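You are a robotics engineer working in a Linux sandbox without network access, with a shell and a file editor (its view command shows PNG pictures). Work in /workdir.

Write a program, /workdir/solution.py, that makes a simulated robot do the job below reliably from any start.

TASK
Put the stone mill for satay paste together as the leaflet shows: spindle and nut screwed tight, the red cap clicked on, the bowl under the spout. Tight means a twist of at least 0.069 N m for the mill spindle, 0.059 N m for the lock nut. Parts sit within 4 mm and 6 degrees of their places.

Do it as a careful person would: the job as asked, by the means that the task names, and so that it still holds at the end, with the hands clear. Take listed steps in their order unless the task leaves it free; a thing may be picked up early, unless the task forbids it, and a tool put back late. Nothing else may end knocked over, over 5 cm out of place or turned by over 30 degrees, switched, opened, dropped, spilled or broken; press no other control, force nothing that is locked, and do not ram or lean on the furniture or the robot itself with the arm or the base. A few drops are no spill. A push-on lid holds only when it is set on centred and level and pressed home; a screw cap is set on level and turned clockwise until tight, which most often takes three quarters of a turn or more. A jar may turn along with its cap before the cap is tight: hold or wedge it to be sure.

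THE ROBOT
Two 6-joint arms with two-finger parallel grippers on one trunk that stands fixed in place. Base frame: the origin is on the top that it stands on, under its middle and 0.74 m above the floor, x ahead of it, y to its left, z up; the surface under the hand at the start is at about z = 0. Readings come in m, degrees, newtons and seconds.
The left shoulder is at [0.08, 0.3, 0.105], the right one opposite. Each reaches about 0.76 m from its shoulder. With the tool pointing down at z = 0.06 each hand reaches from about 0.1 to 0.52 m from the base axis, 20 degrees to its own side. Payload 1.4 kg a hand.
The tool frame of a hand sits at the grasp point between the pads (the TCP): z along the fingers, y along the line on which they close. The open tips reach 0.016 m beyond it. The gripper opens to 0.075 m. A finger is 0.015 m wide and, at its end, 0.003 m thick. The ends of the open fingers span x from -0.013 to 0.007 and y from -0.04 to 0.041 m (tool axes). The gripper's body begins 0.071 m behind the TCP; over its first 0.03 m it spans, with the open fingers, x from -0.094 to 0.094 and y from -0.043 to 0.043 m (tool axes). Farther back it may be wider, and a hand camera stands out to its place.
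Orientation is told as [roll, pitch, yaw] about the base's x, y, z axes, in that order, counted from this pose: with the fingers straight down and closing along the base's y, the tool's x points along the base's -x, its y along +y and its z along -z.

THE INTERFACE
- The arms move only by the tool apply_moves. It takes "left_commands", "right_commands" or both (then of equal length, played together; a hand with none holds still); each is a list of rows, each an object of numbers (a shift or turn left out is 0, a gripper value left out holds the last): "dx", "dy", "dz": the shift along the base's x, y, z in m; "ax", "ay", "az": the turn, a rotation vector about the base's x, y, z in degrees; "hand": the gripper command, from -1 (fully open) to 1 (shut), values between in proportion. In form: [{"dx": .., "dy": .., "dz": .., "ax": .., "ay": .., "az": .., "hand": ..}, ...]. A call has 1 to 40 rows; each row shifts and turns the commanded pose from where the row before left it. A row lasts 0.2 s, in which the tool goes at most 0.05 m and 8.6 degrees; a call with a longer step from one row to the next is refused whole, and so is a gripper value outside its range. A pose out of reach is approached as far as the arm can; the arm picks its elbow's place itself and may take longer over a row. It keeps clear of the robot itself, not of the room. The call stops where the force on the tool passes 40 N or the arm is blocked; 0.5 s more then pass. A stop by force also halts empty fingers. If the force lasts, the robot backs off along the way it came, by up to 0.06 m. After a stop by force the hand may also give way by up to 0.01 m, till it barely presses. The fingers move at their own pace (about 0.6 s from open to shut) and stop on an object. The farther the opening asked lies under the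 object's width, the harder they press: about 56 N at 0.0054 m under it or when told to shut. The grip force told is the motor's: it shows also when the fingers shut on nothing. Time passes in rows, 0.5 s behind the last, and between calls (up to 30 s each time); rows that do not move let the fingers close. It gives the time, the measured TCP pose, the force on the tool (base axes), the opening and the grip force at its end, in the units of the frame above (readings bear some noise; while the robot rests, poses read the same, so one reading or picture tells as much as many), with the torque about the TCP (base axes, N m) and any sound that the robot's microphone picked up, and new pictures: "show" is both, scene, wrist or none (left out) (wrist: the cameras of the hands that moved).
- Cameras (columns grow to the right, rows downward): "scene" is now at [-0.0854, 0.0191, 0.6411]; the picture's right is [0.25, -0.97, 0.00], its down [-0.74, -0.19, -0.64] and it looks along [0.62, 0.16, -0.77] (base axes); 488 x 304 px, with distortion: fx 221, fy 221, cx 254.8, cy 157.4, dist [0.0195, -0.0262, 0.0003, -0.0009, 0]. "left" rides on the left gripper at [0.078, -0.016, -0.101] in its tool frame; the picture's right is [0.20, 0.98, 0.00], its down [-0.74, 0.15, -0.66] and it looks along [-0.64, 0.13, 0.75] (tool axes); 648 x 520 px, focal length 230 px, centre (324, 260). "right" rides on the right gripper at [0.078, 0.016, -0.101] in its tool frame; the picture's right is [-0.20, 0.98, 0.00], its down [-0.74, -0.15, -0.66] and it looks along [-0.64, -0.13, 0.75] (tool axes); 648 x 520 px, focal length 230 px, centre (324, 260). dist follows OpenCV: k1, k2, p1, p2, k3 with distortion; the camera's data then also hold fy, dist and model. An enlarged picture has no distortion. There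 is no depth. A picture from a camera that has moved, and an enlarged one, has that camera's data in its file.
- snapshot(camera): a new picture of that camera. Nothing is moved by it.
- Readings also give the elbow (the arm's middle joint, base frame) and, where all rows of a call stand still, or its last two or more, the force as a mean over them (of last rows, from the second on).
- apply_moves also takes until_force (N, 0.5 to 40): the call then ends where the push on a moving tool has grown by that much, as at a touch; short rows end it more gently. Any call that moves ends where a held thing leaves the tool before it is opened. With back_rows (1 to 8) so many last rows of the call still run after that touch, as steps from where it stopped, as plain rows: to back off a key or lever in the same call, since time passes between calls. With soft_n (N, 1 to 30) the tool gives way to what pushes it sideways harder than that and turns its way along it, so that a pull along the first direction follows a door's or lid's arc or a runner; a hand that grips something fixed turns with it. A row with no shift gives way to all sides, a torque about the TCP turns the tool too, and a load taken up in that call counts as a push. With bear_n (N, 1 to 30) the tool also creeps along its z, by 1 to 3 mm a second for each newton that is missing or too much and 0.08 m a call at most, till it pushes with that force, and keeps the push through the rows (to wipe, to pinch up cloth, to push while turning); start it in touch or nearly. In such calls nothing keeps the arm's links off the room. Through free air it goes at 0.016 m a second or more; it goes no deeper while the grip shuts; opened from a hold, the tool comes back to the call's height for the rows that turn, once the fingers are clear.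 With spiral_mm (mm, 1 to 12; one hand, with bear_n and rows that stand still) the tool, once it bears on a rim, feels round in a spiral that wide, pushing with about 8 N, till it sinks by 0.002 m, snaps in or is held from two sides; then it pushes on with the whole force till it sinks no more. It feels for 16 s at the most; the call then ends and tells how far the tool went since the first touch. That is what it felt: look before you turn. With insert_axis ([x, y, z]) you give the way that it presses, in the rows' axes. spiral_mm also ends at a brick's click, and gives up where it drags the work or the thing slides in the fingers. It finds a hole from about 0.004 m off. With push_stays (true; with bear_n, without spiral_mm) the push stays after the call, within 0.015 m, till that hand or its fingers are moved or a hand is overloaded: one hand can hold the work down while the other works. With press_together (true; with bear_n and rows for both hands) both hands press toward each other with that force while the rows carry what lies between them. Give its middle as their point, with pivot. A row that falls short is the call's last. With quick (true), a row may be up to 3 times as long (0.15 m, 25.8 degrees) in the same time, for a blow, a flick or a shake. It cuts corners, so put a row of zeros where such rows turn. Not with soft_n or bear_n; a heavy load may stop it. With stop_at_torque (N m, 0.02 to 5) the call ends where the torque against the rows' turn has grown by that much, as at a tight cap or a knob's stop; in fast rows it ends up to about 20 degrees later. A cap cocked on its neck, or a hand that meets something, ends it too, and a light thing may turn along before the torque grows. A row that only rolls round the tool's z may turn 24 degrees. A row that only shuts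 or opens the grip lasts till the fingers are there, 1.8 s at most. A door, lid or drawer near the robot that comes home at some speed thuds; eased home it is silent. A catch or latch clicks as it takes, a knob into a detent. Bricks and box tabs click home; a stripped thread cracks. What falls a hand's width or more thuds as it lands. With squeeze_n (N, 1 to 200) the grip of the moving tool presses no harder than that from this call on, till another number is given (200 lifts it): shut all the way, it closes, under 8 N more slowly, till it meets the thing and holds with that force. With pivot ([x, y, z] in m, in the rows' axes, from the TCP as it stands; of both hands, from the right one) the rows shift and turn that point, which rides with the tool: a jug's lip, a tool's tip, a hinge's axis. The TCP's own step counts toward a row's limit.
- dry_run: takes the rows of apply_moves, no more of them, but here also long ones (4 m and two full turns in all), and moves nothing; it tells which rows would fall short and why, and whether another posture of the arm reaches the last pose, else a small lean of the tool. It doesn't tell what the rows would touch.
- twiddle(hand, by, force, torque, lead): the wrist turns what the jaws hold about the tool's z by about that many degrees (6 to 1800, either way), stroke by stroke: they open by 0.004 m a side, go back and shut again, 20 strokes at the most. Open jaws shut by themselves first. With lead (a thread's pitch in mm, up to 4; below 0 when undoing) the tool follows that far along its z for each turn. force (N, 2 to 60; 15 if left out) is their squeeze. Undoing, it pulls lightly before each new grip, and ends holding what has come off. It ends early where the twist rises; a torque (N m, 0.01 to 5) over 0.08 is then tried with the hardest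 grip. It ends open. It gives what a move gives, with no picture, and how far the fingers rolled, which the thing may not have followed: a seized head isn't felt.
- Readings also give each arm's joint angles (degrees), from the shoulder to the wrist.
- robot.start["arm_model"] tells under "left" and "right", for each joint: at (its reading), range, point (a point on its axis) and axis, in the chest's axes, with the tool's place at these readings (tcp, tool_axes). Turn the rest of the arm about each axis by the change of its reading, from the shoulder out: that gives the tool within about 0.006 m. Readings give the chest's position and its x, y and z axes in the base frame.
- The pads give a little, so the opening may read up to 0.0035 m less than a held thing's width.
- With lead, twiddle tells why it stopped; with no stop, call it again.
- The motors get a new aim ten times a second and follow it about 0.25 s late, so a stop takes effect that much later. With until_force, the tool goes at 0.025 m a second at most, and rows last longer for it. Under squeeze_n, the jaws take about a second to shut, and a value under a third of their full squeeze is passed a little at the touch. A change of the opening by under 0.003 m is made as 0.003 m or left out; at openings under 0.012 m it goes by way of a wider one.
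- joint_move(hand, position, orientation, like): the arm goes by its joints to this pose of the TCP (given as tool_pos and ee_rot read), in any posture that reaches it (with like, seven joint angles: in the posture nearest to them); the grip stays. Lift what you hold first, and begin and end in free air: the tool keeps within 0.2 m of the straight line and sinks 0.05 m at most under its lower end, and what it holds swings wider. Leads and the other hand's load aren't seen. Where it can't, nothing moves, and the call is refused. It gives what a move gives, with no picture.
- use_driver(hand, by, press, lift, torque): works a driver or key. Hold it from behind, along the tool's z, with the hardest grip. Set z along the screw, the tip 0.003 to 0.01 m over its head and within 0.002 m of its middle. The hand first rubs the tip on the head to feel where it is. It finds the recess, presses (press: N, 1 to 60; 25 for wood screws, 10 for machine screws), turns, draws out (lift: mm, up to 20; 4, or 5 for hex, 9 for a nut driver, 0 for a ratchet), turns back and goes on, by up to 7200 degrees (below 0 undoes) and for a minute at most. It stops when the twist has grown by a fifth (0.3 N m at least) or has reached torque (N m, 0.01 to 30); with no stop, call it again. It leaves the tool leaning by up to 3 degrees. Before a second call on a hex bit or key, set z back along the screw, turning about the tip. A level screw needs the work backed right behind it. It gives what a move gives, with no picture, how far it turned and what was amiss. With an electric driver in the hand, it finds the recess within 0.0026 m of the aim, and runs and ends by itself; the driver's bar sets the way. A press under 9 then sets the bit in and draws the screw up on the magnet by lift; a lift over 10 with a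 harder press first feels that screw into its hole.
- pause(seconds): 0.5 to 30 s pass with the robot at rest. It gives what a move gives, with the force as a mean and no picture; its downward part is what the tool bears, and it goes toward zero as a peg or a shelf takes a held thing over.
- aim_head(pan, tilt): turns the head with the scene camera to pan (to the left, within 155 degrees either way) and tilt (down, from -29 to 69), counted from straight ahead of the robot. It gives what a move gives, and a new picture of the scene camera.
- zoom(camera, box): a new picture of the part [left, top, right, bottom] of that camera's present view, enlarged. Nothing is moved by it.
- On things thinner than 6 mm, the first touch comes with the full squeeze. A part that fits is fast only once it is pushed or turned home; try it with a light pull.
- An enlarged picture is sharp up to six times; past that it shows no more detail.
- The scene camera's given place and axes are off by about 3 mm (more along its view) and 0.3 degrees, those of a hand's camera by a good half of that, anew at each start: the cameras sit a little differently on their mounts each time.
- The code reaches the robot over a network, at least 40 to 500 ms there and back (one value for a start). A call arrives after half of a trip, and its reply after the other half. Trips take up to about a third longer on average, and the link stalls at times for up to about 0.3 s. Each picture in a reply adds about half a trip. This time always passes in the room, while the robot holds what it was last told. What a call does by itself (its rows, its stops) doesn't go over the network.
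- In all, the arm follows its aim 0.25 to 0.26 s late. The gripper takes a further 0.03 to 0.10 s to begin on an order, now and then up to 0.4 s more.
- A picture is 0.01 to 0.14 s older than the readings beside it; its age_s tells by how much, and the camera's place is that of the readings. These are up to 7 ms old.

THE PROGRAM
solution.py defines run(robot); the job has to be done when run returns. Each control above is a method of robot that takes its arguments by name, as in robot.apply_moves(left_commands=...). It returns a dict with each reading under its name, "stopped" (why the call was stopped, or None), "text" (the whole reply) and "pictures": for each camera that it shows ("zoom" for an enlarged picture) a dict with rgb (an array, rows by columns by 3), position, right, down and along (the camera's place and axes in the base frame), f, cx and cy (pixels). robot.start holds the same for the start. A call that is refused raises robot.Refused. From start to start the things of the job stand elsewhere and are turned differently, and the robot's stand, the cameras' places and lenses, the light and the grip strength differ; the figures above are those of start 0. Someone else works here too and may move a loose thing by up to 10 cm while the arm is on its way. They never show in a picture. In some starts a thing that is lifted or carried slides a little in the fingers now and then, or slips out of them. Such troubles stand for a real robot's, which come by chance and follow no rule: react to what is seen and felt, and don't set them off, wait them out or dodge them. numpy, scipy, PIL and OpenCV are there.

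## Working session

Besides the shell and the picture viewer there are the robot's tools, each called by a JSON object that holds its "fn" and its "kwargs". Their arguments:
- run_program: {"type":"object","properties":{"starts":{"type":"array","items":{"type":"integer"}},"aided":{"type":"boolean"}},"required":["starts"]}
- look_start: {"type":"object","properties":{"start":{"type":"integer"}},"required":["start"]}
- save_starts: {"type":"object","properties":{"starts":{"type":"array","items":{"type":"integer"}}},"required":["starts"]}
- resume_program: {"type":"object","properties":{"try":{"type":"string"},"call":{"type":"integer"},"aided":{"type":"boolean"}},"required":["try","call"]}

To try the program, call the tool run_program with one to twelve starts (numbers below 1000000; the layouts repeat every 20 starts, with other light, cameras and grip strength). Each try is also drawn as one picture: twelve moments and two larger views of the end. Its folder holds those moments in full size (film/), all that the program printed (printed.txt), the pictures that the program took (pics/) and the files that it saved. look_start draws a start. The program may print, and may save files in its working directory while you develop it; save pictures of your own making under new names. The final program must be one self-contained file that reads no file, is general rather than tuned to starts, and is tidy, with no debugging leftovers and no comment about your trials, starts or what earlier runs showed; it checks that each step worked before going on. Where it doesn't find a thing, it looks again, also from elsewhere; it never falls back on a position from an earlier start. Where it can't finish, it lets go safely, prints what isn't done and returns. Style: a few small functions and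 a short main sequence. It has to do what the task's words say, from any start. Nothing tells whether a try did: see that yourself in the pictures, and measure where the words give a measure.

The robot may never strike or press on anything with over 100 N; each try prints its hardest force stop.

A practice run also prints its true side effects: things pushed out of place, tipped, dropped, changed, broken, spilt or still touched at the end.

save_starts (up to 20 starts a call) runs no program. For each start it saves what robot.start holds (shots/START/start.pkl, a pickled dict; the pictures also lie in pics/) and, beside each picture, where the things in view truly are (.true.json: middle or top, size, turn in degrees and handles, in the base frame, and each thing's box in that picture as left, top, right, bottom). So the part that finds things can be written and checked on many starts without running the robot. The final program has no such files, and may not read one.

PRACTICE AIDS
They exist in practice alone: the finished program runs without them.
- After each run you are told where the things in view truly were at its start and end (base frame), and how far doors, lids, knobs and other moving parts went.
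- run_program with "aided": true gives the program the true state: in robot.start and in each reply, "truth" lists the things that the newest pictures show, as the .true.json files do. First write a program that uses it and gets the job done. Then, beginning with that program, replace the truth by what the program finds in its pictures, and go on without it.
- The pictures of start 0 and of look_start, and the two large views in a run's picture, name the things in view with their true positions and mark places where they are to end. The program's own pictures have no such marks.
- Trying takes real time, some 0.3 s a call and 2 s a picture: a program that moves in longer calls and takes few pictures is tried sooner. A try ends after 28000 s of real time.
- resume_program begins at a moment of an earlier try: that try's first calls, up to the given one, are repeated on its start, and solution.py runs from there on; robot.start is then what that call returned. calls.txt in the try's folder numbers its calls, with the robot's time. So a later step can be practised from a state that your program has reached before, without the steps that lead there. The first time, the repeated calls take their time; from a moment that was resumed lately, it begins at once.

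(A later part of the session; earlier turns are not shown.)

```bash
cd /workdir; cat src/5_shop.py; sed -n 1,240p src/6_skills.py
```

```text
# ---------------------------------------------------------------- the workplace

TABLE = np.mgrid[0.04:0.77:0.02, -0.68:0.69:0.02, 0:1].reshape(3, -1).T
WALLS = np.array([(-1, -1, 0, -0.6, 1, 1, 0), (-1, 0.39, 0, 1, 1, 1, 0)])


class Shop:
    """The robot and all that stands around it."""

    def __init__(self, robot):
        self.robot, self.belief, self.random = robot, Belief(), np.random.default_rng(0)
        self.arms = [Arm(self, name) for name in ("left", "right")]
        self.lenses = robot.start["pictures"]
        self.neck = self.belief.fix(Body(), None, camera_pose(self.lenses["scene"]), np.zeros(6))
        self.head = self.belief.fix(Body("scene"), self.neck, self.neck.pose(), (3, 3, 4, 0.3, 0.3, 0.3))
        self.mill, self.board, self.leaflet = Body("mill", MILL), Body("board", BOARD), Body("leaflet", LEAFLET)
        self.parts = kit(self.mill)
        self.spindle, _, self.stone, self.crank, self.peg, _, self.nut, self.grip, self.cap, self.hopper, self.bowl = self.parts

    def known(self):
        return [thing for thing in (self.mill, self.board, self.leaflet, *self.parts) if thing.placed]

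    def due(self, part):
        """Whether all that comes before a part is fitted."""
        return all(map(Part.fitted, self.parts[:self.parts.index(part)]))

    def room(self, points, part=None):
        """How far points lie from all that a part could rest on. The spindle goes into the rack on the board."""
        room = points[..., 2]
        for thing in (self.board, self.mill, *filter(Part.fitted, self.parts)):
            blocks = thing.shape.blocks[:1 if part is self.spindle and thing is self.board else None]
            room = np.minimum(room, distances(put(inv(thing.pose()), points), blocks).min(0))
        return room

    def in_reach(self, places):
        """Whether places are on the table before the robot, and not behind the leaflet."""
        (x, y, _), (across, behind, _) = (put(inv(thing.pose()), places).T for thing in (self.board, self.leaflet))
        return (places[..., 0] > 0.03) & (np.abs(x) < 0.6) & (y < 0.385) & ((np.abs(across) > 0.21) | (behind < 0.005))

    def ground(self):
        """Spots on all the surfaces within reach."""
        spots = np.concatenate([TABLE + (0, 0, z) for z in np.arange(0.002, 0.2, 0.008)])
        return spots[(self.room(spots) > 0) & (self.room(spots - (0, 0, 0.008)) <= 0) & self.in_reach(spots)]

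    def turn_head(self, pan):
        picture = self.robot.aim_head(pan=pan, tilt=55)["pictures"]["scene"]
        self.neck.local = camera_pose(picture)
        return View(picture, self.head)

    def panorama(self):
        """A sharp view of the whole table."""
        size = self.lenses["scene"]["rgb"].shape[1::-1]
        boxes = [size * np.array([(u, v), (u + 0.24, v + 0.24)]) for v in (0.23, 0.46, 0.69) for u in (0.035, 0.265, 0.495, 0.725)]
        tiles = [self.robot.zoom(camera="scene", box=box.ravel().astype(int).tolist())["pictures"]["zoom"] for box in boxes]
        return View(mosaic(self.robot.snapshot(camera="scene")["pictures"]["scene"], tiles), self.head)

    def picture(self, camera, points=None):
        """A new view; with points, enlarged on them."""
        if points is None:
            return View(self.robot.snapshot(camera=camera.name)["pictures"][camera.name], camera)
        lens = self.lenses[camera.name]
        size, local = np.array(lens["rgb"].shape[1::-1]), put(inv(camera.pose()), points)
        pixels = (local[:, :2] / local[:, 2:].clip(0.01) * lens["f"] + (lens["cx"], lens["cy"])).clip(0, size)
        box = (size * np.clip(1.2 * (np.ptp(pixels, axis=0) / size).max(), 0.2 if camera is self.head else 0.33, 0.8)).astype(int)
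        corner = ((pixels.min(0) + pixels.max(0) - box) / 2).clip(0, size - box).astype(int)
        return View(self.robot.zoom(camera=camera.name, box=np.r_[corner, corner + box].tolist())["pictures"]["zoom"], camera)

    def screens(self, view, body):
        """The triangles of all that may hide a body."""
        others = [(thing.shape, thing.pose()) for thing in self.known() if thing is not body]
        others += [(join(CARRIAGE, fingers(arm.opening, 0.5 if view.camera is arm.camera else 3)), arm.hand.pose())
                   for arm in self.arms if arm.hand is not body]
        others += [(LIMB, arm.parent.pose() @ frame) for arm in self.arms for frame in links(arm.q + arm.offsets)[1:3]]
        return [put(T, shape.triangles) for shape, T in others if view.shows(view.pixels(T, shape.points[::9])).any()]

    def measure(self, view, body, least=0.38):
        """Whether a body shows about where it is thought to be; if so, the belief is corrected."""
        return self.belief.measure(view, body, self.screens(view, body), least) >= least

    def clearances(self, arm, centres, radii, ignore=()):
        """How far sets of balls on an arm keep from each block of the surroundings, with the blocks as the first axis."""
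        y = -arm.side * 0.3
        robot = np.array([(-0.07, -0.07, 0, 0.07, 0.07, 0.7, 0.07), (-0.01, -0.37, 0, 0.13, -0.23, 0.15, 0.07), (-0.01, 0.23, 0, 0.13, 0.37, 0.15, 0.07),
                          (-0.1, y - 0.07, 0, 0.15, y + 0.07, 0.5, 0), (0.1, y - 0.1, 0.27, 0.42, y + 0.1, 0.55, 0), (-2, -2, -1, 2, 2, 0, 0)])
        solids = [(np.eye(4), robot)]
        if self.board.placed:
            solids.append((self.board.pose(), WALLS))
        solids += [(thing.pose(), thing.shape.blocks) for thing in self.known() if thing is not arm.held and thing not in ignore]
        gaps = []
        for T, blocks in solids:
            local = put(inv(T), centres).astype("f4")
            near = (distances(local, [np.r_[blocks[:, :3].min(0), blocks[:, 3:6].max(0), 0]])[0] - radii < 0.04)
            apart = np.full((len(blocks), *near.shape), 0.04, "f4")
            apart[:, near] = distances(local[near], blocks) - np.broadcast_to(radii, near.shape)[near]
            gaps.append(apart.min(-1))
        return np.concatenate(gaps)

    def shade(self, centres, radii, points):
        """For sets of balls, the share of the points that they hide from the head."""
        offsets = centres[..., None, :] - points
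        along = (offsets * unit(self.head.pose()[:3, 3] - points)).sum(-1).clip(0)
        return ((offsets ** 2).sum(-1) - along ** 2 < (radii[:, None] + 2 * MM) ** 2).any(-2).mean(-1)

    def awkwardness(self, arm, hands, opening, lift, ignore=(), watched=()):
        """A cost for each pose of the hand, the way down to it and the cameras' lines of sight: infinite where it cannot be."""
        _, distinct, same = np.unique(np.round(hands.reshape(-1, 16) * 2000 + 0.123), axis=0, return_index=True, return_inverse=True)
        poses = hands.reshape(-1, 4, 4)[distinct]
        q = arm.solve(backed(poses, np.c_[[0, lift]]))
        cost = arm.strain(q).max(0) + np.where(np.abs(poses[:, 2, 1]) < 0.6, 20 * poses[:, 2, 1] ** 2, np.inf)
        free = np.isfinite(cost)
        if free.any():
            centres, radii = arm.balls(q[:, free], opening)
            gaps = self.clearances(arm, centres, radii, ignore).min(1)
            cost[free] += 2 * ((1 - gaps / 0.012).clip(0) ** 2).sum(0) + np.interp(gaps.min(0) / MM, (-2.5, -0.3), (20, 0), np.inf)
            sight = np.linspace(put(raised(poses[free], 0.3 * lift), arm.camera.local[:3, 3]), put(poses[free], PINCH), 21, axis=1)[:, 2:16]
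            cost[free] += 2 * (1 - self.clearances(arm, sight, np.zeros(14), ignore).min(0) / 0.008).clip(0, 1)
            if len(watched):
                cost[free] += 3 * ((self.shade(centres[0], radii, watched) - 0.4) / 0.35).clip(0, 1) ** 2
        return cost[same.ravel()].reshape(hands.shape[:-2])


# ---------------------------------------------------------------- choosing how to hold

SPINS = np.arange(-180, 180, 10) * DEG
LEANS = np.arange(-180, 180, 7.5) * DEG


def grasps(part):
    """Poses of the hand on a part, in its frame."""
    return pose(part.hold, aim(SPINS[:, None], LEANS).reshape(-1, 3, 3)) @ pose(-PINCH)


def skewed(part, options, angle):
    """Grasps with the jaws askew by an angle: as they close, they turn the part square."""
    return pose(part.hold, Rotation.from_rotvec(np.cross(options[:, :3, 1], (0, 0, angle))).as_matrix()) @ pose(-part.hold) @ options


def hover(part):
    return max(0.05, part.height - part.hold[2] + 0.025)


def spans(part):
    """How wide the fingers open for a part: as a rule, and in a tight spot."""
    return np.minimum(WIDEST, part.width + np.array((0.022, 0.012)))


def reaching(shop, arm, part, hands, ignore=()):
    """For both spans, the cost of bringing the fingers round a part at these poses."""
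    return np.array([shop.awkwardness(arm, hands, span, hover(part), ignore) + extra for span, extra in zip(spans(part), (0, 3))])


def rim(part):
    """Points round the foot of a part."""
    return np.clip(part.width / 2, 9 * MM, 12 * MM) * about(2, SPINS[::3])[:, :, 0]


def burden(shop, arm, part, hands):
    """A cost for poses of the hand in which the heavy stone bends the arm: far out, or with the fingers leaning much."""
    reach = np.linalg.norm((hands - arm.foot)[..., :3, 3], axis=-1)
    return (part is shop.stone) * (20 * (reach - 0.45).clip(0) + 6 * (0.77 + hands[..., 2, 2]).clip(0))


def placing(shop, arm, part, seat, options, out=0.0):
    """The cost of putting a part in a seat, for each of its spins there and each of these grasps."""
    cost = 0
    for stage in seat.stages:
        hands, lift = raised(stage.pose(SPINS), out)[:, None] @ options, (seat.hover() - stage.pose())[2, 3] - out
        foot = put(raised(stage.pose(), out), rim(part)) if seat is part.seat else ()
        cost = np.maximum(cost, shop.awkwardness(arm, hands, part.width + 0.012, lift, [part], foot) + burden(shop, arm, part, hands))
    return cost + (part.keyed and seat is part.seat) * (np.abs(SPINS) + 0.7 * (SPINS != 0))[:, None]


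def blindness(arm, part, options):
    """For each grasp, a cost for how much of the part's foot the hand's camera cannot see."""
    points, camera = put(inv(options), rim(part)).reshape(-1, 3), arm.camera.local
    lost = hidden(points, camera[:3, 3], join(CARRIAGE, fingers(part.width, 2)).triangles) | (unit(put(inv(camera), points))[:, 2] < 0.72)
    return 8 * lost.reshape(len(options), -1).mean(1) ** 3


def staleness(arm, part, hands):
    """A cost for poses of the hand that are like those in which a part has been gripped in vain."""
    return sum(np.exp(4 * (hands[..., :3, :3] * T[:3, :3]).sum((-1, -2)) - 12) for other, T in part.tried if other is arm)


def choose(choices):
    """Of choices that begin with a cost, an arm and a pose of its hand: the cheapest that the robot allows."""
    return next((choice for choice in sorted(choices, key=first)[:60] if choice[0] < np.inf and choice[1].allows(choice[2])), None)


def plan(shop, part, start, seat):
    """The cost, arm and pose of the hand for the best way to take a part from a pose to a seat."""
    options, choices = grasps(part), []
    skews = np.array((0, -10, 10, -20, 20) if start[2, 2] < 0.9 and part.height > 1.9 * part.width and not part.keyed else [0])
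    hands = start @ np.array([skewed(part, options, skew * DEG) for skew in skews])
    for arm in shop.arms:
        taking = reaching(shop, arm, part, hands).min(0) + staleness(arm, part, hands) + burden(shop, arm, part, hands) + skews[:, None] ** 2 / 100
        free = np.isfinite(taking.min(0))
        if free.any():
            costs = taking.min(0)[free] + blindness(arm, part, options[free]) + placing(shop, arm, part, seat, options[free]).min(0)
            choices += zip(costs, repeat(arm), hands[taking.argmin(0)[free], free])
    return choose(choices) or (np.inf, None, None)


def rests(shop, part):
    """Seats on free spots of the board: upright, and for a turned part also lying in various directions."""
    spots = np.mgrid[-300:301:20, -130:131:20, 9:10].reshape(3, -1).T
    disc = np.mgrid[-1:1:13j, -1:1:13j, 0:1].reshape(3, -1).T
    disc = disc[np.linalg.norm(disc, axis=1) <= 1] * (0.1 if part is shop.crank else 0.045 + part.width / 2) + (0, 0, 3 * MM)
    places = put(shop.board.pose(), spots * MM)
    crowded = (shop.clearances(shop.arms[0], places[:, None] + disc, np.zeros(len(disc)), [part]) < 2 * MM).sum(0)
    seats, radius = [], np.abs(part.shape.points[:, 1]).max() / MM
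    for arm in shop.arms:
        spot = spots[np.argmin(crowded + np.linalg.norm(places - (0.3, arm.side * 0.12, 0), axis=1))]
        if part.height < 2.1 * part.width or part.keyed:
            seats.append(Seat(shop.board, spot, 4, 15))
        if part.height > part.width / 2 and not part.keyed:
            turns = about(2, SPINS[::3]) @ about(1, 90 * DEG)
            seats += [Seat(shop.board, spot + (0, 0, radius) - turn @ part.hold / MM, 4, 15, turn=turn) for turn in turns]
    return seats


def route(shop, part):
    """Where to take a part: to its seat or, where no one grasp serves for both ends, to a rest first."""
    def by_way_of(rest):
        there = plan(shop, part, part.pose(), rest)[0]
        return there + 2 + min(20, plan(shop, part, rest.pose(), part.seat)[0]) if np.isfinite(there) else there

    direct = plan(shop, part, part.pose(), part.seat)[0]
    return min([(direct, part.seat), *[(by_way_of(rest), rest) for rest in rests(shop, part) if direct > 8]], key=first)[1]


def sweep(shop, arm, part, hand):
    """The longest clockwise run of poses round a part's axis, from a pose of the hand on it, that the arm makes with ease."""
    hands = part.pose() @ pose(turn=about(2, np.arange(150, -151, -7.5) * DEG)) @ inv(part.pose()) @ hand
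    cost = shop.awkwardness(arm, hands, part.width + 0.012, 0.02, [part])
    easy = cost < cost.min() + 0.6
    runs = np.cumsum(~easy)
    return hands[easy & (runs == np.bincount(runs[easy], minlength=1).argmax())], cost.min()


# ---------------------------------------------------------------- looking

def corners(*bodies):
    return np.concatenate([put(body.pose(), body.shape.points[::7]) for body in bodies])


def balance(shop, view):
    """Note how the board's wood looks to a camera."""
    T, points = shop.board.pose(), np.mgrid[-0.38:0.38:40j, -0.15:0.15:16j, BOARD_TOP:1:1j].reshape(3, -1).T
    tints = view.tints(T, points[~hidden(put(T, points), view.camera.pose()[:3, 3], np.concatenate(shop.screens(view, shop.board)))])
    view.camera.wood = np.median(tints, 0) if len(tints) > 20 else shop.head.wood


def off_colour(view, part, tints):
    """A penalty for colours that are not the part's."""
    misses = [(((tints - view.camera.wood - tint) / ((0.3, 0.05, 0.06) + 0.2 * np.abs(tint))) ** 2).sum(-1) for tint in np.atleast_2d(TINTS[part.name])]
    return 0.07 * np.log1p(np.min(misses, 0) ** 2 / 2)


def stain(view, part, T, screens):
    """The penalty for the colour that a view shows where a part would be."""
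    tints = view.tints(T, skin(part.shape, view.eye(T), [put(inv(T), screen) for screen in screens]))
    return off_colour(view, part, tints.mean(0)) if len(tints) > 5 else 1.0


def calibrate(shop, arm):
    """Learn where the fingers are for the camera, and the joints' offsets, from a few looks at the mill."""
    middle = shop.mill.pose()[:3, 3]
    toward = np.arctan2(*(middle - arm.foot[:3, 3])[1::-1])
    for turn, lean, back, height in ((0, 40, 0.12, 0.13), (35, 25, 0.08, 0.09), (-35, 30, 0.06, 0.09)):
        heading = toward + turn * DEG
        arm.travel(arm.bend(pose(middle + (-back * np.cos(heading), -back * np.sin(heading), height), aim(heading, lean * DEG))))
        balance(shop, bearings(shop, arm))
        shop.measure(shop.picture(arm.camera, put(arm.hand.pose(), [(0, -0.05, 0.02), (0, 0.05, -0.03)])), arm.hand)
    arm.travel(arm.rest)


def bearings(shop, arm):
    """Pin a hand's camera down by a wide look at the mill and the board."""
    view = shop.picture(arm.camera)
    for body in (shop.mill, shop.board):
        shop.measure(view, body)
    return view


def track(shop, view, body, spread, frame=None):
    """Measure a body; where it does not show, allow that it has moved by the spread, and measure again."""
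    if shop.measure(view, body):
        return True
    doubt = shop.belief.doubt.copy()
    shop.belief.loosen(body, spread, frame)
    if not shop.measure(view, body, 0.5):
        shop.belief.doubt = doubt
        return False
    return True


def stir(shop, spin=2, touched=None):
    """Allow that a touch has turned the stone and the crank, or one of them, or has tipped the crank over the stone's edge."""
    shop.belief.loosen(shop.mill, (0.4, 0.4, 0, 0, 0, 0.2))
    for part in (shop.stone, shop.crank):
        if part.fitted():
            shop.belief.loosen(part, (0.2, 0.2, 0, 0, 0, spin * (touched in (None, part))))
    if shop.crank.fitted():
        shop.belief.loosen(shop.crank, (0, 0, 0, 0.4, 1 if shop.nut.fitted() else 3, 0), shop.crank.pose() @ pose((25.8 * MM, 0, 0)))


def by_holes(shop, view, T, least):
    """The stone's pose, turned so that its two unlike holes lie where the view shows them."""
    screens = [put(T, shop.stone.shape.triangles), *shop.screens(view, shop.stone)]
    doubt = np.diag((0.4, 0.4, 0.2, 0.1, 0.1, 4) * UNITS) ** 2
    spins = np.arange(-20, 21, 5) if shop.crank.fitted() else np.arange(0, 360, 5)
    fits = [fit(view, HOLES, turned, turned, doubt, screens) for turned in T @ pose(turn=about(2, spins * DEG))]
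    weight, best = max((((f.score - 0.3) * f.count, f) for f in fits), key=first)
    say('HOLES', view.camera.name, '%.2f' % best.score, best.count, '%.0f' % (gap(T, best.pose)[5] / DEG))
    return best.pose if weight > least else T


def inspect(shop, camera, part):
    """Look at the stone and the crank on the spindle, and tell whether a part shows where it was put, in its own colours."""
    turning = [other for other in (shop.stone, shop.crank) if other.fitted()]
    view = shop.picture(camera, corners(part, *turning))
    stir(shop, 2)
    shop.measure(view, shop.mill)
    if turning and not shop.peg.fitted() and shop.measure(view, shop.stone):
        shop.belief.fix(shop.stone, shop.spindle, by_holes(shop, view, shop.stone.pose(), 10), (0.4, 0.4, 0.4, 0.5, 0.5, 3))
    seen = {other: track(shop, view, other, (0, 0, 0, 0, 0, 25)) for other in turning}
    if part in seen or part is shop.mill:
        return seen.get(part)
    if part is shop.peg:
        shop.belief.loosen(part, (0.5, 0.5, 0.5, 1.5, 1.5, 0))
    return shop.measure(view, part, 0.48 + stain(view, part, part.pose(), shop.screens(view, part)))


def watch(shop, arm, part, seat):
    """See how a held part sits in the fingers and over a seat, through the hand's camera and the head's."""
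    if not holds(arm, part):
        raise Trouble("it slipped out of the fingers")
    pinch, grasp = arm.hand.pose() @ pose(PINCH), part.local
    shop.belief.loosen(part, (1, 0.1, 1, 0.1, 2, 0.1), pinch)
    shop.belief.loosen(part, (0, 0, 0, 0, 0, 2 * part.keyed), part.pose() @ pose(part.hold))
    points = np.r_[corners(part), put(seat.pose(0, seat.entry), np.r_[np.eye(3), -np.eye(3)] * 0.02)]
    bearings(shop, arm)
    near, far = shop.picture(arm.camera, points), shop.picture(shop.head, points)
    seen = any(track(shop, near, part, spread, pinch) for spread in ((6, 0, 6, 0, 15, 0), (12, 0, 12, 8, 25, 8)))
    shop.measure(far, shop.mill)
    if seat.host is shop.crank and not (shop.measure(near, shop.crank) | track(shop, far, shop.crank, (0, 0, 0, 0, 2, 15))):
        raise Trouble("the crank is not where it was")
    for view in (far, near) if seat.host not in (shop.crank, shop.board) else ():
        shop.measure(view, seat.host)
    if not shop.measure(far, part) | seen and seat.host is not shop.board:
        raise Trouble("it does not show in the fingers")
    if np.linalg.norm(gap(grasp, part.local)[3:]) > 20 * DEG:
        raise Trouble("it has turned in the fingers")


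# ---------------------------------------------------------------- handling

def holds(arm, part):
    return abs(arm.opening - part.width + 1.5 * MM) < 3.5 * MM
```

```bash
cd /workdir; sed -n 241,480p src/6_skills.py
```

```text
def approach(shop, arm, part, grasp):
    """Bring the open fingers round a part, looking at it on the way."""
    expected = part.pose() @ grasp
    arm.open(spans(part)[reaching(shop, arm, part, expected[None]).argmin()])
    arm.travel(arm.bend(backed(expected, hover(part))))
    bearings(shop, arm)
    if part.fitted():
        stir(shop, 1)
    for height, must_show in ((0.4 * hover(part), True), (0, True), (0, False)):
        seen = shop.measure(shop.picture(arm.camera, corners(part)), part)
        goal = part.pose() @ grasp
        if must_show and not seen or (np.abs(gap(expected, goal) / UNITS) > 12).any():
            raise Trouble("it does not lie as it did")
        arm.settle(arm.bend(backed(goal, height)) if height else goal, 2 * MM if height else 0.9 * MM)


def grab(arm, part, squeeze):
    arm.shut(squeeze)
    if not holds(arm, part):
        raise Trouble("the fingers missed it")


def draw(arm, part, seat):
    """Draw a held part back out of a seat."""
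    arm.settle(pose(seat.outward() * (seat.entry - seat.out(part) + 0.008)) @ arm.hand.pose(), 3 * MM)


def unseat(shop, arm, part):
    if shop.due(part) and part.seat.miss(part.pose()) < 10 * MM:
        draw(arm, part, part.seat)


def take(shop, arm, part, grasp):
    """Pick a part up. The fingers centre it and square it between them."""
    approach(shop, arm, part, grasp)
    grab(arm, part, part.squeeze)
    T = inv(arm.hand.pose()) @ part.pose()
    up = unit(T[:3, 2] * (1, 0, 1))
    side = unit(np.cross(up, T[:3, 0]))
    T = pose(put(T, part.hold) * (1, 0, 1), np.c_[np.cross(side, up), side, up]) @ pose(-part.hold)
    shop.belief.fix(part, arm.hand, arm.hand.pose() @ T, (0.7, 0.25, 0.7, 0.4, 1.5, 0.4), arm.hand.pose() @ pose(PINCH))
    arm.held, arm.source = part, arm.hand.pose()
    unseat(shop, arm, part)
    arm.settle(raised(arm.hand.pose(), hover(part)), 8 * MM)


def put_back(shop, arm, part):
    """Return a held part to where it was taken from, by feel."""
    arm.relax()
    unseat(shop, arm, part)
    arm.follow(arm.solve(arm.bend(raised(arm.hand.pose(), 0.03))), 0.012)
    arm.travel(arm.bend(raised(arm.source, hover(part) + 0.03)))
    arm.follow(arm.solve(raised(arm.source, hover(part))), 0.012)
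    arm.lower(arm.source)


def best_spin(shop, arm, part, seat):
    cost = placing(shop, arm, part, seat, inv(part.local)[None], 4 * MM)[:, 0]
    if not np.isfinite(cost.min()):
        raise Trouble("it lies badly in the fingers")
    return SPINS[cost.argmin()]


def feed(arm, part, seat, spin, aside):
    """Feed a held part into a seat, till it stalls with the command some way ahead or is down to the stop."""
    out, push = seat.out(part), 0
    for _ in range(50):
        step = 3 * MM if out > seat.entry - 19 * MM or push > 8 * MM else np.clip(0.6 * out, 4 * MM, 12 * MM)
        goal = seat.pose(spin, max(out - step, seat.stop - 1.5 * MM))
        if arm.follow(arm.solve(pose(aside) @ goal @ inv(part.local)), 3 * MM)["stopped"]:
            break
        before, out, push = out, seat.out(part), -arm.pressure() @ seat.outward()
        say('feed', out / MM, -arm.pressure() @ seat.outward() / MM, gap(pose(aside) @ seat.pose(spin, out), part.pose()) / UNITS)
        if out < seat.stop or push > (12 if before - out < 1 * MM else 22) * MM:
            break


def caught(shop, arm, part):
    """Give a held part a first stroke on its thread, and tell by a light pull whether the thread has taken it."""
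    path = arm.solve(sweep(shop, arm, part, arm.hand.pose())[0])
    arm.follow(path[np.abs(path - arm.q).sum(1).argmin()::-1])
    arm.follow(path, stop_at_torque=0.12)
    arm.relax()
    before = part.seat.out(part)
    arm.follow(arm.solve(raised(arm.hand.pose(), 16 * MM)), 5 * MM)
    say('pull', before / MM, part.seat.out(part) / MM)
    return part.seat.out(part) < before + 7 * MM


def insert(shop, arm, part, seat, spin):
    """Line a held part up over a seat and feed it in. Where it sticks, draw it back and try again a little aside."""
    def over(height):
        return pose(aside + (0, 0, height)) @ seat.pose(spin, seat.entry) @ inv(part.local)

    for attempt in range(8):
        aside = about(2, 2.4 * attempt)[:, 0] * 0.8 * MM * np.sqrt(max(0, attempt - 1))
        watch(shop, arm, part, seat)
        arm.settle(over(0.012), 1 * MM)
        for height in (0.007, 0.002):
            watch(shop, arm, part, seat)
            for rest in (0.0025, 0):
                arm.follow(arm.solve(over(height + rest)))
                say('down', gap(over(height + rest), arm.hand.pose()) / UNITS)
        truth(shop, part)
        arm.tare()
        feed(arm, part, seat, spin, aside)
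        stir(shop, 3 * (seat.host is shop.crank), seat.host)
        watch(shop, arm, part, seat)
        truth(shop, part)
        if "snap" in arm.heard or seat.out(part) < seat.home and (seat is not part.seat or not part.screwed or caught(shop, arm, part)):
            return
        say('STUCK', part.name, seat.out(part) / MM)
        arm.relax()
        draw(arm, part, seat)
        stir(shop, 3, seat.host)
        spin = seat.spin(part) if part.screwed else spin
    raise Trouble("it does not go in")


def withdraw(shop, arm, part):
    """Let go of a part, and see that it has stayed where it was put."""
    arm.lift_off(hover(part))
    stir(shop, 2)
    bearings(shop, arm)
    seen = inspect(shop, arm.camera, part)
    arm.travel(arm.rest)
    if not inspect(shop, shop.head, part) | seen:
        raise Trouble("it is not where it was left")
    for other in shop.parts:
        if other is part or other.keyed and other.fitted(): truth(shop, other)


def click(arm, cap):
    """Press the held cap down on its pin, and tell whether it has snapped on."""
    while "snap" not in arm.heard and -arm.pressure()[2] < 0.09 and np.linalg.norm((cap.pose() - cap.seat.pose())[:3, 3]) < 9 * MM:
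        reply = arm.follow([arm.solve(cap.seat.pose(cap.seat.spin(cap), cap.seat.out(cap) - 6 * MM) @ inv(cap.local))] * 3, 3 * MM)
        say('press', cap.seat.out(cap) / MM, arm.pressure() / MM, reply.get("heard"), gap(cap.seat.pose(cap.seat.spin(cap)), cap.pose()) / UNITS)
        if reply["stopped"]:
            break
    return "snap" in arm.heard


def set_down(shop, arm, part, seat):
    """Carry a held part to a seat, and leave it there."""
    spin = best_spin(shop, arm, part, seat)
    arm.travel(seat.hover(spin) @ inv(part.local))
    for stage in seat.stages:
        insert(shop, arm, part, stage, spin)
    if seat is shop.cap.seat:
        part.fast = click(arm, part)
    out = seat.out(part) if part.screwed else 0
    shop.belief.fix(part, seat.host, seat.pose(seat.spin(part), out), (seat.play, seat.play, 2, 1.5, 1.5, 2 * part.keyed))
    withdraw(shop, arm, part)


def carry(shop, part):
    """Take a part to its seat."""
    for _ in range(3):
        seat = route(shop, part)
        cost, arm, hand = plan(shop, part, part.pose(), seat)
        if not arm:
            raise Trouble("there is no way to hold it")
        say('PLAN', part.name, arm.name, 'cost %.1f' % cost, 'lean %.0f' % (np.arccos(-hand[:3, 2] @ part.pose()[:3, 2]) / DEG), arm.solve(hand) / DEG, 'seat' if seat is part.seat else 'REST')
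        part.tried.append((arm, hand))
        take(shop, arm, part, inv(part.pose()) @ hand)
        set_down(shop, arm, part, seat)
        if seat is part.seat:
            return
    raise Trouble("there is no way to get it to its seat")


def tighten(shop, part):
    """Turn a part down its thread, stroke by stroke, till the twist has stopped two strokes running."""
    pinch, choices = put(part.pose(), part.hold), []
    for arm in shop.arms:
        heading = np.arctan2(*(pinch - arm.foot[:3, 3])[1::-1])
        choices += [(*sweep(shop, arm, part, pose(pinch, aim(heading, lean * DEG)) @ pose(-PINCH)), arm) for lean in range(25, 75, 5)]
    hands, _, arm = max(choices, key=lambda choice: len(choice[0]) - 6 * choice[1])
    stroke, stops = inv(part.pose()) @ hands, 0
    say('TIGHTEN', arm.name, len(hands), 'lean %.0f' % (np.arccos(-hands[0, 2, 2]) / DEG))
    approach(shop, arm, part, stroke[0])
    for count in range(1, 60):
        grab(arm, part, part.squeeze)
        stops = stops + 1 if "torque" in str(arm.follow(arm.solve(part.pose() @ stroke[1:]), stop_at_torque=0.12)["stopped"]) else 0
        if stops == 2:
            break
        arm.relax()
        arm.open(part.width + 0.012)
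        part.nudge(np.eye(6)[2] * (stops == 0) * -PITCH * len(stroke) / 48)
        path = arm.solve(part.pose() @ stroke)
        arm.follow(path[np.abs(path - arm.q).sum(1).argmin()::-1])
        if count % 5 == 0:
            shop.belief.loosen(part, (0, 0, 1, 0, 0, 0))
            bearings(shop, arm)
            shop.measure(shop.picture(arm.camera, corners(part)), part)
            truth(shop, part)
        arm.settle(part.pose() @ stroke[0], 1.5 * MM)
    shop.belief.loosen(part, (0, 0, 1, 0, 0, 0))
    withdraw(shop, arm, part)
    if stops < 2 or abs(part.seat.out(part)) > 2.5 * MM:
        raise Trouble("it is not tight")
    shop.belief.fix(part, part.seat.host, part.seat.pose(), (0.15, 0.15, 0.2, 0.15, 0.15, 0))
    part.fast = True


def swing(shop, part, handle):
    """Turn the stone or the crank on the spindle, by a handle, toward the spout: as far as one grasp gets it."""
    seat, spin = part.seat, part.seat.spin(part)
    spins = np.linspace(spin, 0, 2 + int(abs(spin) / (7.5 * DEG)))
    options, choices = grasps(handle), []
    hands = seat.pose(spins)[:, None] @ inv(part.pose()) @ handle.pose() @ options
    for arm in shop.arms:
        worst = np.maximum.accumulate(reaching(shop, arm, handle, hands, [part]).min(0))
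        cost = worst + 2 * np.abs(spins)[:, None] + (spins != 0)[:, None]
        end, best = np.unravel_index(np.argmin(cost), cost.shape)
        choices.append((cost.min(), arm, end, options[best]))
    _, arm, end, grasp = min(choices, key=lambda choice: choice[0])
    say('SWING', part.name, arm.name, spin / DEG, spins[end] / DEG)
    approach(shop, arm, handle, grasp)
    grab(arm, handle, 20)
    turns = seat.pose(np.linspace(seat.spin(part), spins[end], end + 2)) @ inv(seat.pose(seat.spin(part)))
    hands = turns @ arm.hand.pose()
    arm.follow(arm.solve(hands), 0.01)
    arm.settle(hands[-1], 1 * MM)
    part.local = inv(seat.host.pose()) @ turns[-1] @ part.pose()
    stir(shop, 2)
    withdraw(shop, arm, handle)


def align(shop, part, handle, within):
    for _ in range(6):
        if abs(part.seat.spin(part)) < within:
            return
        swing(shop, part, handle)
    raise Trouble("it does not stay turned toward the spout")
```

```bash
cd /workdir; cat src/7_find.py src/8_main.py
```

```text
# ---------------------------------------------------------------- finding things

Match = namedtuple("Match", "weight score pose")
NO_MATCH, TILTS = Match(-np.inf, 0.0, None), (0, 18, 45, 72, 92, 180)


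def orientations(tilts, step, keyed):
    """Orientations at these tilts, about a step apart; a keyed thing's differ in their spin as well."""
    return np.concatenate([about(2, np.arange(0, 360, step / (keyed or abs(np.sin(tilt * DEG)) + 1e-3)) * DEG) @ about(0, tilt * DEG) for tilt in tilts])


def stretches(view, T, pixels):
    """For points on an outline, the share that each has in its stretch of 3 mm."""
    _, same, counts = np.unique(pixels * np.linalg.norm(view.eye(T)) / view.f // (3 * MM), axis=0, return_inverse=True, return_counts=True)
    return 1 / counts[same.ravel()]


def weigh(T, shares, score):
    """The weight of a match: how well it agrees, over what length, and less for a thing that does not stand upright."""
    return (score - 0.05 * (T[2, 2] < 0.99) - 0.05 * (T[2, 2] < -0.5)) * shares.sum()


def near(spots, place, reach):
    return np.linalg.norm(spots[:, :2] - place[:2], axis=1) < reach


def scan(view, thing, turns, spots):
    """Poses of a thing in these orientations, resting about these spots, at which it meets many edges: the best first."""
    shape, eye, stride, height = thing.shape, view.camera.pose()[:3, 3], 1 + int(view.f > 500), np.median(spots[:, 2])
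    half, centre = int(0.07 * view.f / stride), middle(shape)
    maps = view.edge_maps(stride + 1)[:, ::stride, ::stride]
    maps = np.array([np.pad(np.where(view.open[::stride, ::stride], m - 0.5 * cv2.blur(m, (15, 15)), 0.35), 2 * half) for m in maps])
    tints = np.pad(view.logs[::stride, ::stride] @ TINT, ((2 * half,) * 2, (2 * half,) * 2, (0, 0)))
    hope = maps.max(0) > 0.36
    if thing.name in TINTS:
        hope &= cv2.erode(off_colour(view, thing, cv2.blur(tints, (3, 3))), np.ones((7, 7))) < 0.08

    def placed(pixel, turn):
        ray, level = view.ray(pixel), height - ((shape.points - centre) @ turn[2]).min()
        return pose(eye + ray * (level - eye[2]) / min(ray[2], -0.01) - turn @ centre, turn)

    def mean(layers, pixels):
        origins = ((pixels / stride).round().astype(int) + half).clip(0, view.size // stride + 2 * half)
        return sum(layer[v:v + 2 * half, u:u + 2 * half] for layer, (u, v) in zip(layers, origins)) / len(origins)

    def best_in(cell, turn):
        T = placed(cell * stride, turn)
        index = contour(shape, view.eye(T))
        pixels, normals, _ = view.trace(shape, T, index[::1 + len(index) // 90])
        votes = mean([maps[d] for d in directions(normals)], pixels)
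        if thing.name in TINTS:
            votes -= off_colour(view, thing, mean(repeat(tints), view.pixels(T, skin(shape, view.eye(T), count=16))))
        v, u = np.unravel_index(votes.argmax(), votes.shape)
        return weigh(T, stretches(view, T, view.pixels(T, shape.points[index])), votes.max() - 0.25), placed((cell + (u, v) - half) * stride, turn)

    found = []
    for u, v in np.mgrid[half:maps.shape[2] - 3 * half:2 * half, half:maps.shape[1] - 3 * half:2 * half].reshape(2, -1).T:
        if hope[v + half:v + 3 * half, u + half:u + 3 * half].sum() > 10 and near(spots, put(placed((u * stride, v * stride), turns[0]), centre), 0.08).any():
            best = [pair for pair in (best_in(np.array((u, v)), turn) for turn in turns) if near(spots, put(pair[1], centre), 0.03).any()]
            found += best[:1] + sorted(best[1:], key=first)[-3:]
    return [T for _, T in sorted(found, key=first, reverse=True)]


def supported(shop, view, part, T):
    """The pose, if there is one, at which a part is in its seat or lies on something, and looks as it does at pose T."""
    ray = unit(put(T, middle(part.shape)) - view.camera.pose()[:3, 3])
    poses = pose(np.arange(50, -60, -1.5)[:, None] * MM * ray) @ T
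    misses = part.seat.miss(poses)
    if shop.due(part) and misses.min() < 3 * MM:
        return [poses[misses.argmin()]]
    points = put(poses, part.shape.points[::1 + len(part.shape.points) // 40])
    k = np.argmax(shop.room(points, part).min(1) > -1 * MM)
    taken = any(np.linalg.norm(other.middle() - put(poses[k], middle(part.shape))) < 16 * MM for other in shop.parts if other.placed and other is not part)
    return [poses[k]] if k and not taken and shop.in_reach(points[k, points[0, :, 2].argmin()]) else []


def judge(view, part, T, screens):
    """Fit a part to a view from a pose, and see how well it agrees: in its outline, in the worst direction too, and in colour."""
    tilt = 0.5 if T[2, 2] > 0.999 and not part.keyed else 8
    root = adjoint(pose(middle(part.shape))) * (5, 5, 4, tilt, tilt, 8) * UNITS
    slack = max(1.5, 0.7 * MM * view.f / np.linalg.norm(view.eye(T)))
    for reaches in ((8, 5.5, 4, 2.7), (3.3, 2, 1.3)):
        T = fit(view, part.shape, T, T, root @ root.T, screens, np.multiply(reaches, slack)).pose
    index = view.outline(part.shape, T, screens)
    if len(index) < 12:
        return NO_MATCH
    pixels, normals, _ = view.trace(part.shape, T, index)
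    offset, clear = view.edges_near(pixels, normals, 1.3 * slack)
    shares, agreement = stretches(view, T, pixels), clear * np.exp(-(offset / slack) ** 2)
    worst = np.linalg.eigvals(np.linalg.solve(normals.T * shares @ normals + 0.2 * np.eye(2), normals.T * shares * agreement @ normals)).real.min()
    score = (np.average(agreement, weights=shares) + worst) / 2 - stain(view, part, T, screens)
    return Match(weigh(T, shares, score - 0.3), score, T)


def likeliest(shop, view, part, starts):
    """The best match of a part from these poses."""
    screens = shop.screens(view, part)
    matches = [judge(view, part, T, screens) for start in starts for T in supported(shop, view, part, start)]
    return max(matches, key=first, default=NO_MATCH)


def twins(part, T):
    """A pose, and the others about the same middle that a part could be mistaken for."""
    turns = T[:3, :3] @ about(2 if part.keyed else 0, (0, np.pi))
    turns = turns if part.keyed else np.r_[turns, orientations(TILTS, 25, False)]
    shifts = pose(np.outer((-12, -8, -4, 4, 8, 12), (0, 0, MM)))
    return np.r_[pose(put(T, middle(part.shape)), turns) @ pose(-middle(part.shape)), T @ shifts, [part.pose()]]


def adopt(shop, view, part, T):
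    """Settle how a part lies that shows at about this pose. If it matches well, take it into the belief."""
    match = likeliest(shop, view, part, twins(part, T))
    say('MATCH', view.camera.name, part.name, '%.2f %.0f' % (match.score, match.weight))
    if match.score < 0.5 or match.weight < 8:
        return False
    tilt = 4 if match.pose[2, 2] > 0.99 else 12
    host = part.seat.host if shop.due(part) and part.seat.miss(match.pose) < 3 * MM else None
    T = by_holes(shop, view, match.pose, 0) if part is shop.stone else match.pose
    shop.belief.fix(part, host, T, (*[2 if host else 12] * 2, 7, tilt, tilt, 12), pose(put(T, middle(part.shape))))
    shop.measure(view, part)
    view.wipe(part.shape, part.pose(), shop.screens(view, part))
    say('FOUND', part.name, '%.2f %.0f' % (match.score, match.weight), put(part.pose(), middle(part.shape)) / MM, 'tilt %.0f' % (np.arccos(part.pose()[2, 2]) / DEG), host and 'in seat')
    return True


def spot(shop, view, part, spots):
    """The best match of a part about these spots, or in its seat."""
    turns = orientations((0, 105, -105), 10, True) if part is shop.crank else orientations(TILTS[:1 if part.keyed else None], 20, False)
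    levels = spots[:, 2] // 0.06
    starts = [T for level in set(levels) for T in scan(view, part, turns, spots[levels == level])[:8 if level else 50]]
    if shop.due(part) and near(spots, part.seat.pose()[:3, 3], 0.05).any():
        starts += [T @ pose(turn=turn) for T in part.seat.way_in(3 if part.keyed else 16) for turn in about(2, SPINS[::1 if part.keyed else 99])]
    return likeliest(shop, view, part, starts + [part.pose()])


def discover(shop, view, parts):
    """Search a view for these parts, and take the clearest matches first."""
    spots = shop.ground()
    for match, part in sorted(((spot(shop, view, part, spots), part) for part in parts), key=lambda pair: -pair[0].score):
        if match.score > 0.4:
            adopt(shop, view, part, match.pose)


def clean(shop, view):
    """Make a view ready for a search: wipe the edges of all that is known."""
    for thing in shop.known():
        view.wipe(thing.shape, thing.pose(), shop.screens(view, thing))
    return view


def find_mill(shop):
    """See that the mill is about where it was, or else turn the head till it shows."""
    def there():
        return track(shop, shop.picture(shop.head, corners(shop.mill)), shop.mill, (8, 8, 0, 0, 0, 5))

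    if shop.mill.placed and there():
        return
    doubt = np.diag((10, 10, 0.3, 0.05, 0.05, 5) * UNITS) ** 2
    for pan in (0, 25, -25):
        view = shop.turn_head(pan)
        starts = scan(view, shop.mill, orientations([0], 6, True), TABLE + (0, 0, BOARD_TOP))[:30]
        for best in sorted((fit(view, MILL, T, T, doubt) for T in starts), key=lambda f: -f.score)[:2]:
            shop.belief.fix(shop.mill, None, best.pose, (6, 6, 0.3, 0.05, 0.05, 3))
            say('MILL', '%.2f' % best.score, best.pose[:3, 3] / MM)
            if there():
                return
    raise Trouble("the mill is nowhere to be seen")


def find_leaflet(shop, view):
    """The leaflet leans back, somewhere behind the board."""
    T = shop.board.pose() @ pose((0, 0.198, 0.005), about(0, -29.5 * DEG))
    shop.belief.fix(shop.leaflet, None, T, (70, 6, 3, 1, 0.5, 2), pose(T[:3, 3], shop.board.pose()[:3, :3]))
    if shop.measure(shop.picture(shop.head), shop.leaflet):
        shop.belief.loosen(shop.leaflet, (2, 2, 2, 0.3, 0.3, 0.3))
        shop.measure(view, shop.leaflet)


def survey(shop):
    """Look over the whole table with the head, and find the mill, its board and all loose parts afresh."""
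    loose = [part for part in shop.parts if not part.fitted()]
    for part in loose:
        part.forget()
    find_mill(shop)
    view = shop.panorama()
    if not shop.board.placed:
        shop.belief.fix(shop.board, None, shop.mill.pose() @ pose((0.04, -0.04, -MILL_TOP)), (15, 15, 0.3, 0.05, 0.05, 3))
    if not shop.measure(view, shop.board):
        shop.board.forget()
        raise Trouble("the board is not under the mill")
    shop.measure(view, shop.mill)
    find_leaflet(shop, view)
    balance(shop, view)
    discover(shop, clean(shop, view), loose)
    return view


def lookout(shop, part, spots):
    """Bring a hand's camera to where it sees most of these spots, from another side than the head. Tell which it sees."""
    heading, lean, back = shop.random.uniform((-np.pi, -35 * DEG, 0.11), (np.pi, 35 * DEG, 0.15), (400, 3)).T
    spots, choices = spots + (0, 0, 0.008), [(0, None, None, np.zeros(len(spots), bool))]
    hands = pose(shop.random.choice(spots, len(back)), aim(heading, lean)) @ pose(np.outer(back, (0, 0, -1)))
    screens = np.concatenate([put(thing.pose(), thing.shape.triangles) for thing in shop.known() if thing is not part])
    for arm in shop.arms:
        cost = shop.awkwardness(arm, hands, WIDEST, 0.01)
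        for k in np.flatnonzero(cost < 0.8)[:40]:
            camera = hands[k] @ arm.camera.local
            rays = spots - camera[:3, 3]
            seen = (unit(rays) @ camera[:3, 2] > 0.72) & (np.linalg.norm(rays, axis=1) < 0.33) & (unit(rays)[:, 2] < -0.5)
            seen[seen] = ~hidden(spots[seen], camera[:3, 3], np.r_[screens, put(hands[k], join(CARRIAGE, fingers(arm.opening, 4)).triangles)])
            parallax = np.linalg.norm(np.cross(unit(rays), unit(spots - shop.head.pose()[:3, 3])), axis=1)
            choices.append(((0.7 + parallax.clip(0, 0.7))[seen].sum() * (1 - 0.3 * cost[k]), arm, hands[k], seen))
    _, arm, hand, seen = max(choices, key=first)
    if arm:
        arm.travel(hand)
    return arm, seen


def search(shop, part, spots, looks):
    """Look over these spots with the hands' cameras till a part shows."""
    while looks and len(spots):
        arm, seen = lookout(shop, part, spots)
        part.forget()
        if not arm:
            break
        view = bearings(shop, arm)
        balance(shop, view)
        match = spot(shop, clean(shop, view), part, spots[seen])
        say('LOOK', part.name, arm.name, seen.sum(), len(seen), '%.2f %.0f' % (match.score, match.weight))
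        if match.score > 0.35:
            adopt(shop, clean(shop, shop.picture(arm.camera, put(match.pose, part.shape.points))), part, match.pose)
        arm.travel(arm.rest)
        if part.placed:
            shop.measure(shop.picture(shop.head, corners(part)), part)
            truth(shop, part)
            return True
        spots, looks = spots[~seen], looks - 1
    return False


def locate(shop, part):
    """See from close by how a part lies: where it was, where the head sees its like, where the head cannot see, or anywhere."""
    def lies_near(place):
        return search(shop, part, spots[near(spots, place, 0.035)], 1)

    spots, last = shop.ground(), part.middle()
    if part.placed and lies_near(last):
        return
    view = survey(shop)
    for _ in range(3):
        if part.placed and lies_near(part.middle()):
            return
        discover(shop, view, [part])
    part.forget()
    blind = hidden(spots + (0, 0, 0.008), shop.head.pose()[:3, 3], np.concatenate(shop.screens(view, part)))
    if not (part.tried and lies_near(last) or search(shop, part, spots[blind], 5) or search(shop, part, spots, 12)):
        raise Trouble("it is nowhere to be seen")


# ---------------------------------------------------------------- the job

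def prepare(shop):
    survey(shop)
    for arm in shop.arms:
        calibrate(shop, arm)


def astray(shop, part):
    """Whether a part is not home in its seat. The bowl can also lie beside it, or aslant."""
    shift, turn = np.linalg.norm(gap(part.seat.pose(part.seat.spin(part)), part.pose()).reshape(2, 3), axis=1)
    return shift > 3.2 * MM or turn > 4 * DEG if part is shop.bowl else part.seat.out(part) > 4.5 * MM


def install(shop, part):
    """Do one step of the leaflet, or what is left of it."""
    if not part.fitted():
        locate(shop, part)
    loose = part.seat.out(part) > part.seat.home if part.screwed else astray(shop, part) or part is shop.cap
    if not part.fitted() or loose and not part.fast:
        carry(shop, part)
    if part.screwed and not part.fast:
        tighten(shop, part)
    if part is shop.cap and not part.fast:
        raise Trouble("it has not clicked on")
    if part.keyed:
        align(shop, part, part, (3 if part is shop.stone else 7) * DEG)
    if shop.cap.fast:
        align(shop, shop.crank, shop.grip, 1.5 * DEG)
    if astray(shop, part):
        raise Trouble("it does not sit in its place")


def recheck(shop, part):
    """See that a part is still in its seat, and put it back if it is not."""
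    if part.fitted() and not inspect(shop, shop.head, part):
        part.forget()
    install(shop, part)


def clear_hands(shop):
    """Put down what a hand still holds, and bring both hands to rest."""
    for arm in shop.arms:
        part = arm.held
        if part and "snap" in arm.heard:
            part.fast = shop.belief.fix(part, part.seat.host, part.seat.pose(), np.ones(6)).placed
        elif part:
            if holds(arm, part):
                put_back(shop, arm, part)
            part.forget()
        if arm.pinching or np.linalg.norm(gap(arm.hand.pose(), arm.rest)[:3]) > 0.05:
            arm.lift_off(0.05)
            arm.travel(arm.rest)


def review(shop, part):
    """After trouble, see where the mill is and how its stone and crank are turned, and trust nothing about the part."""
    find_mill(shop)
    stir(shop, 5)
    inspect(shop, shop.head, shop.mill)
    if not part.fast:
        part.forget()


def persist(shop, step, *part, tries=8):
    """Do a step; after any trouble, clear the hands, look again and go on from there."""
    for attempt in range(tries):
        try:
            clear_hands(shop)
            if attempt and part:
                review(shop, *part)
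            step(shop, *part)
            return True
        except (Trouble, shop.robot.Refused, ValueError) as trouble:
            tell(*(p.name + ":" for p in part), trouble)
            if not isinstance(trouble, Trouble): say(traceback.format_exc()[-900:])
    return False


def let_go(shop):
    """Give up safely: what a hand holds is put back or, failing that, lowered till it touches."""
    if not persist(shop, clear_hands, tries=2):
        for arm in shop.arms:
            if arm.held:
                arm.lower(raised(arm.hand.pose(), -0.3))
            arm.lift_off(0.08)


def run(robot):
    shop = Shop(robot)
    steps = [(prepare,), *[(install, part) for part in shop.parts], *[(recheck, part) for part in (shop.peg, shop.hopper, shop.bowl)]]
    for step in steps:
        if not persist(shop, *step):
            let_go(shop)
            print("Not done:", ", ".join(part.name for part in shop.parts if part in step or not part.fitted()))
            return
    print("The mill is put together.")
```

```bash
cd /workdir; pkill -f c1.py; cat dev/fin.py; python3 dev/fin.py runs/032_*
```

```text
import sys,pickle,numpy as np,glob,re
# last truth of each thing in a dev run's tape, against the mill
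for run in sys.argv[1:]:
    f=open(f'/workdir/runs/{run}/tape.pkl','rb'); s=pickle.load(f); T={}
    while 1:
        try: r=pickle.load(f)[2]
        except EOFError: break
        for t in r.get('truth',[]): T[t['name']]=t
    if not T: continue
    m=T['stone mill base']; a=np.radians(m['yaw']); c=np.array(m['centre'])
    out=[]
    for n,t in T.items():
        if n.startswith('stone mill') or 'leaf' in n: continue
        d=np.array(t['centre'])-c; x=np.cos(a)*d[0]+np.sin(a)*d[1]; y=-np.sin(a)*d[0]+np.cos(a)*d[1]
        out.append('%s %.0f,%.0f,%.0f t%s'%(n.split()[-1],x*1e3+45,y*1e3,t['centre'][2]*1e3,t['tilt'])+(' y%.0f'%(t['yaw']-m['yaw']) if n in('crank arm','upper millstone') else ''))
    print(run[-2:],m['yaw'],*out,sep='; ')
  File "/workdir/dev/fin.py", line 4, in <module>
    f=open(f'/workdir/runs/{run}/tape.pkl','rb'); s=pickle.load(f); T={}
FileNotFoundError: [Errno 2] No such file or directory: '/workdir/runs/runs/032_start50/tape.pkl'
```

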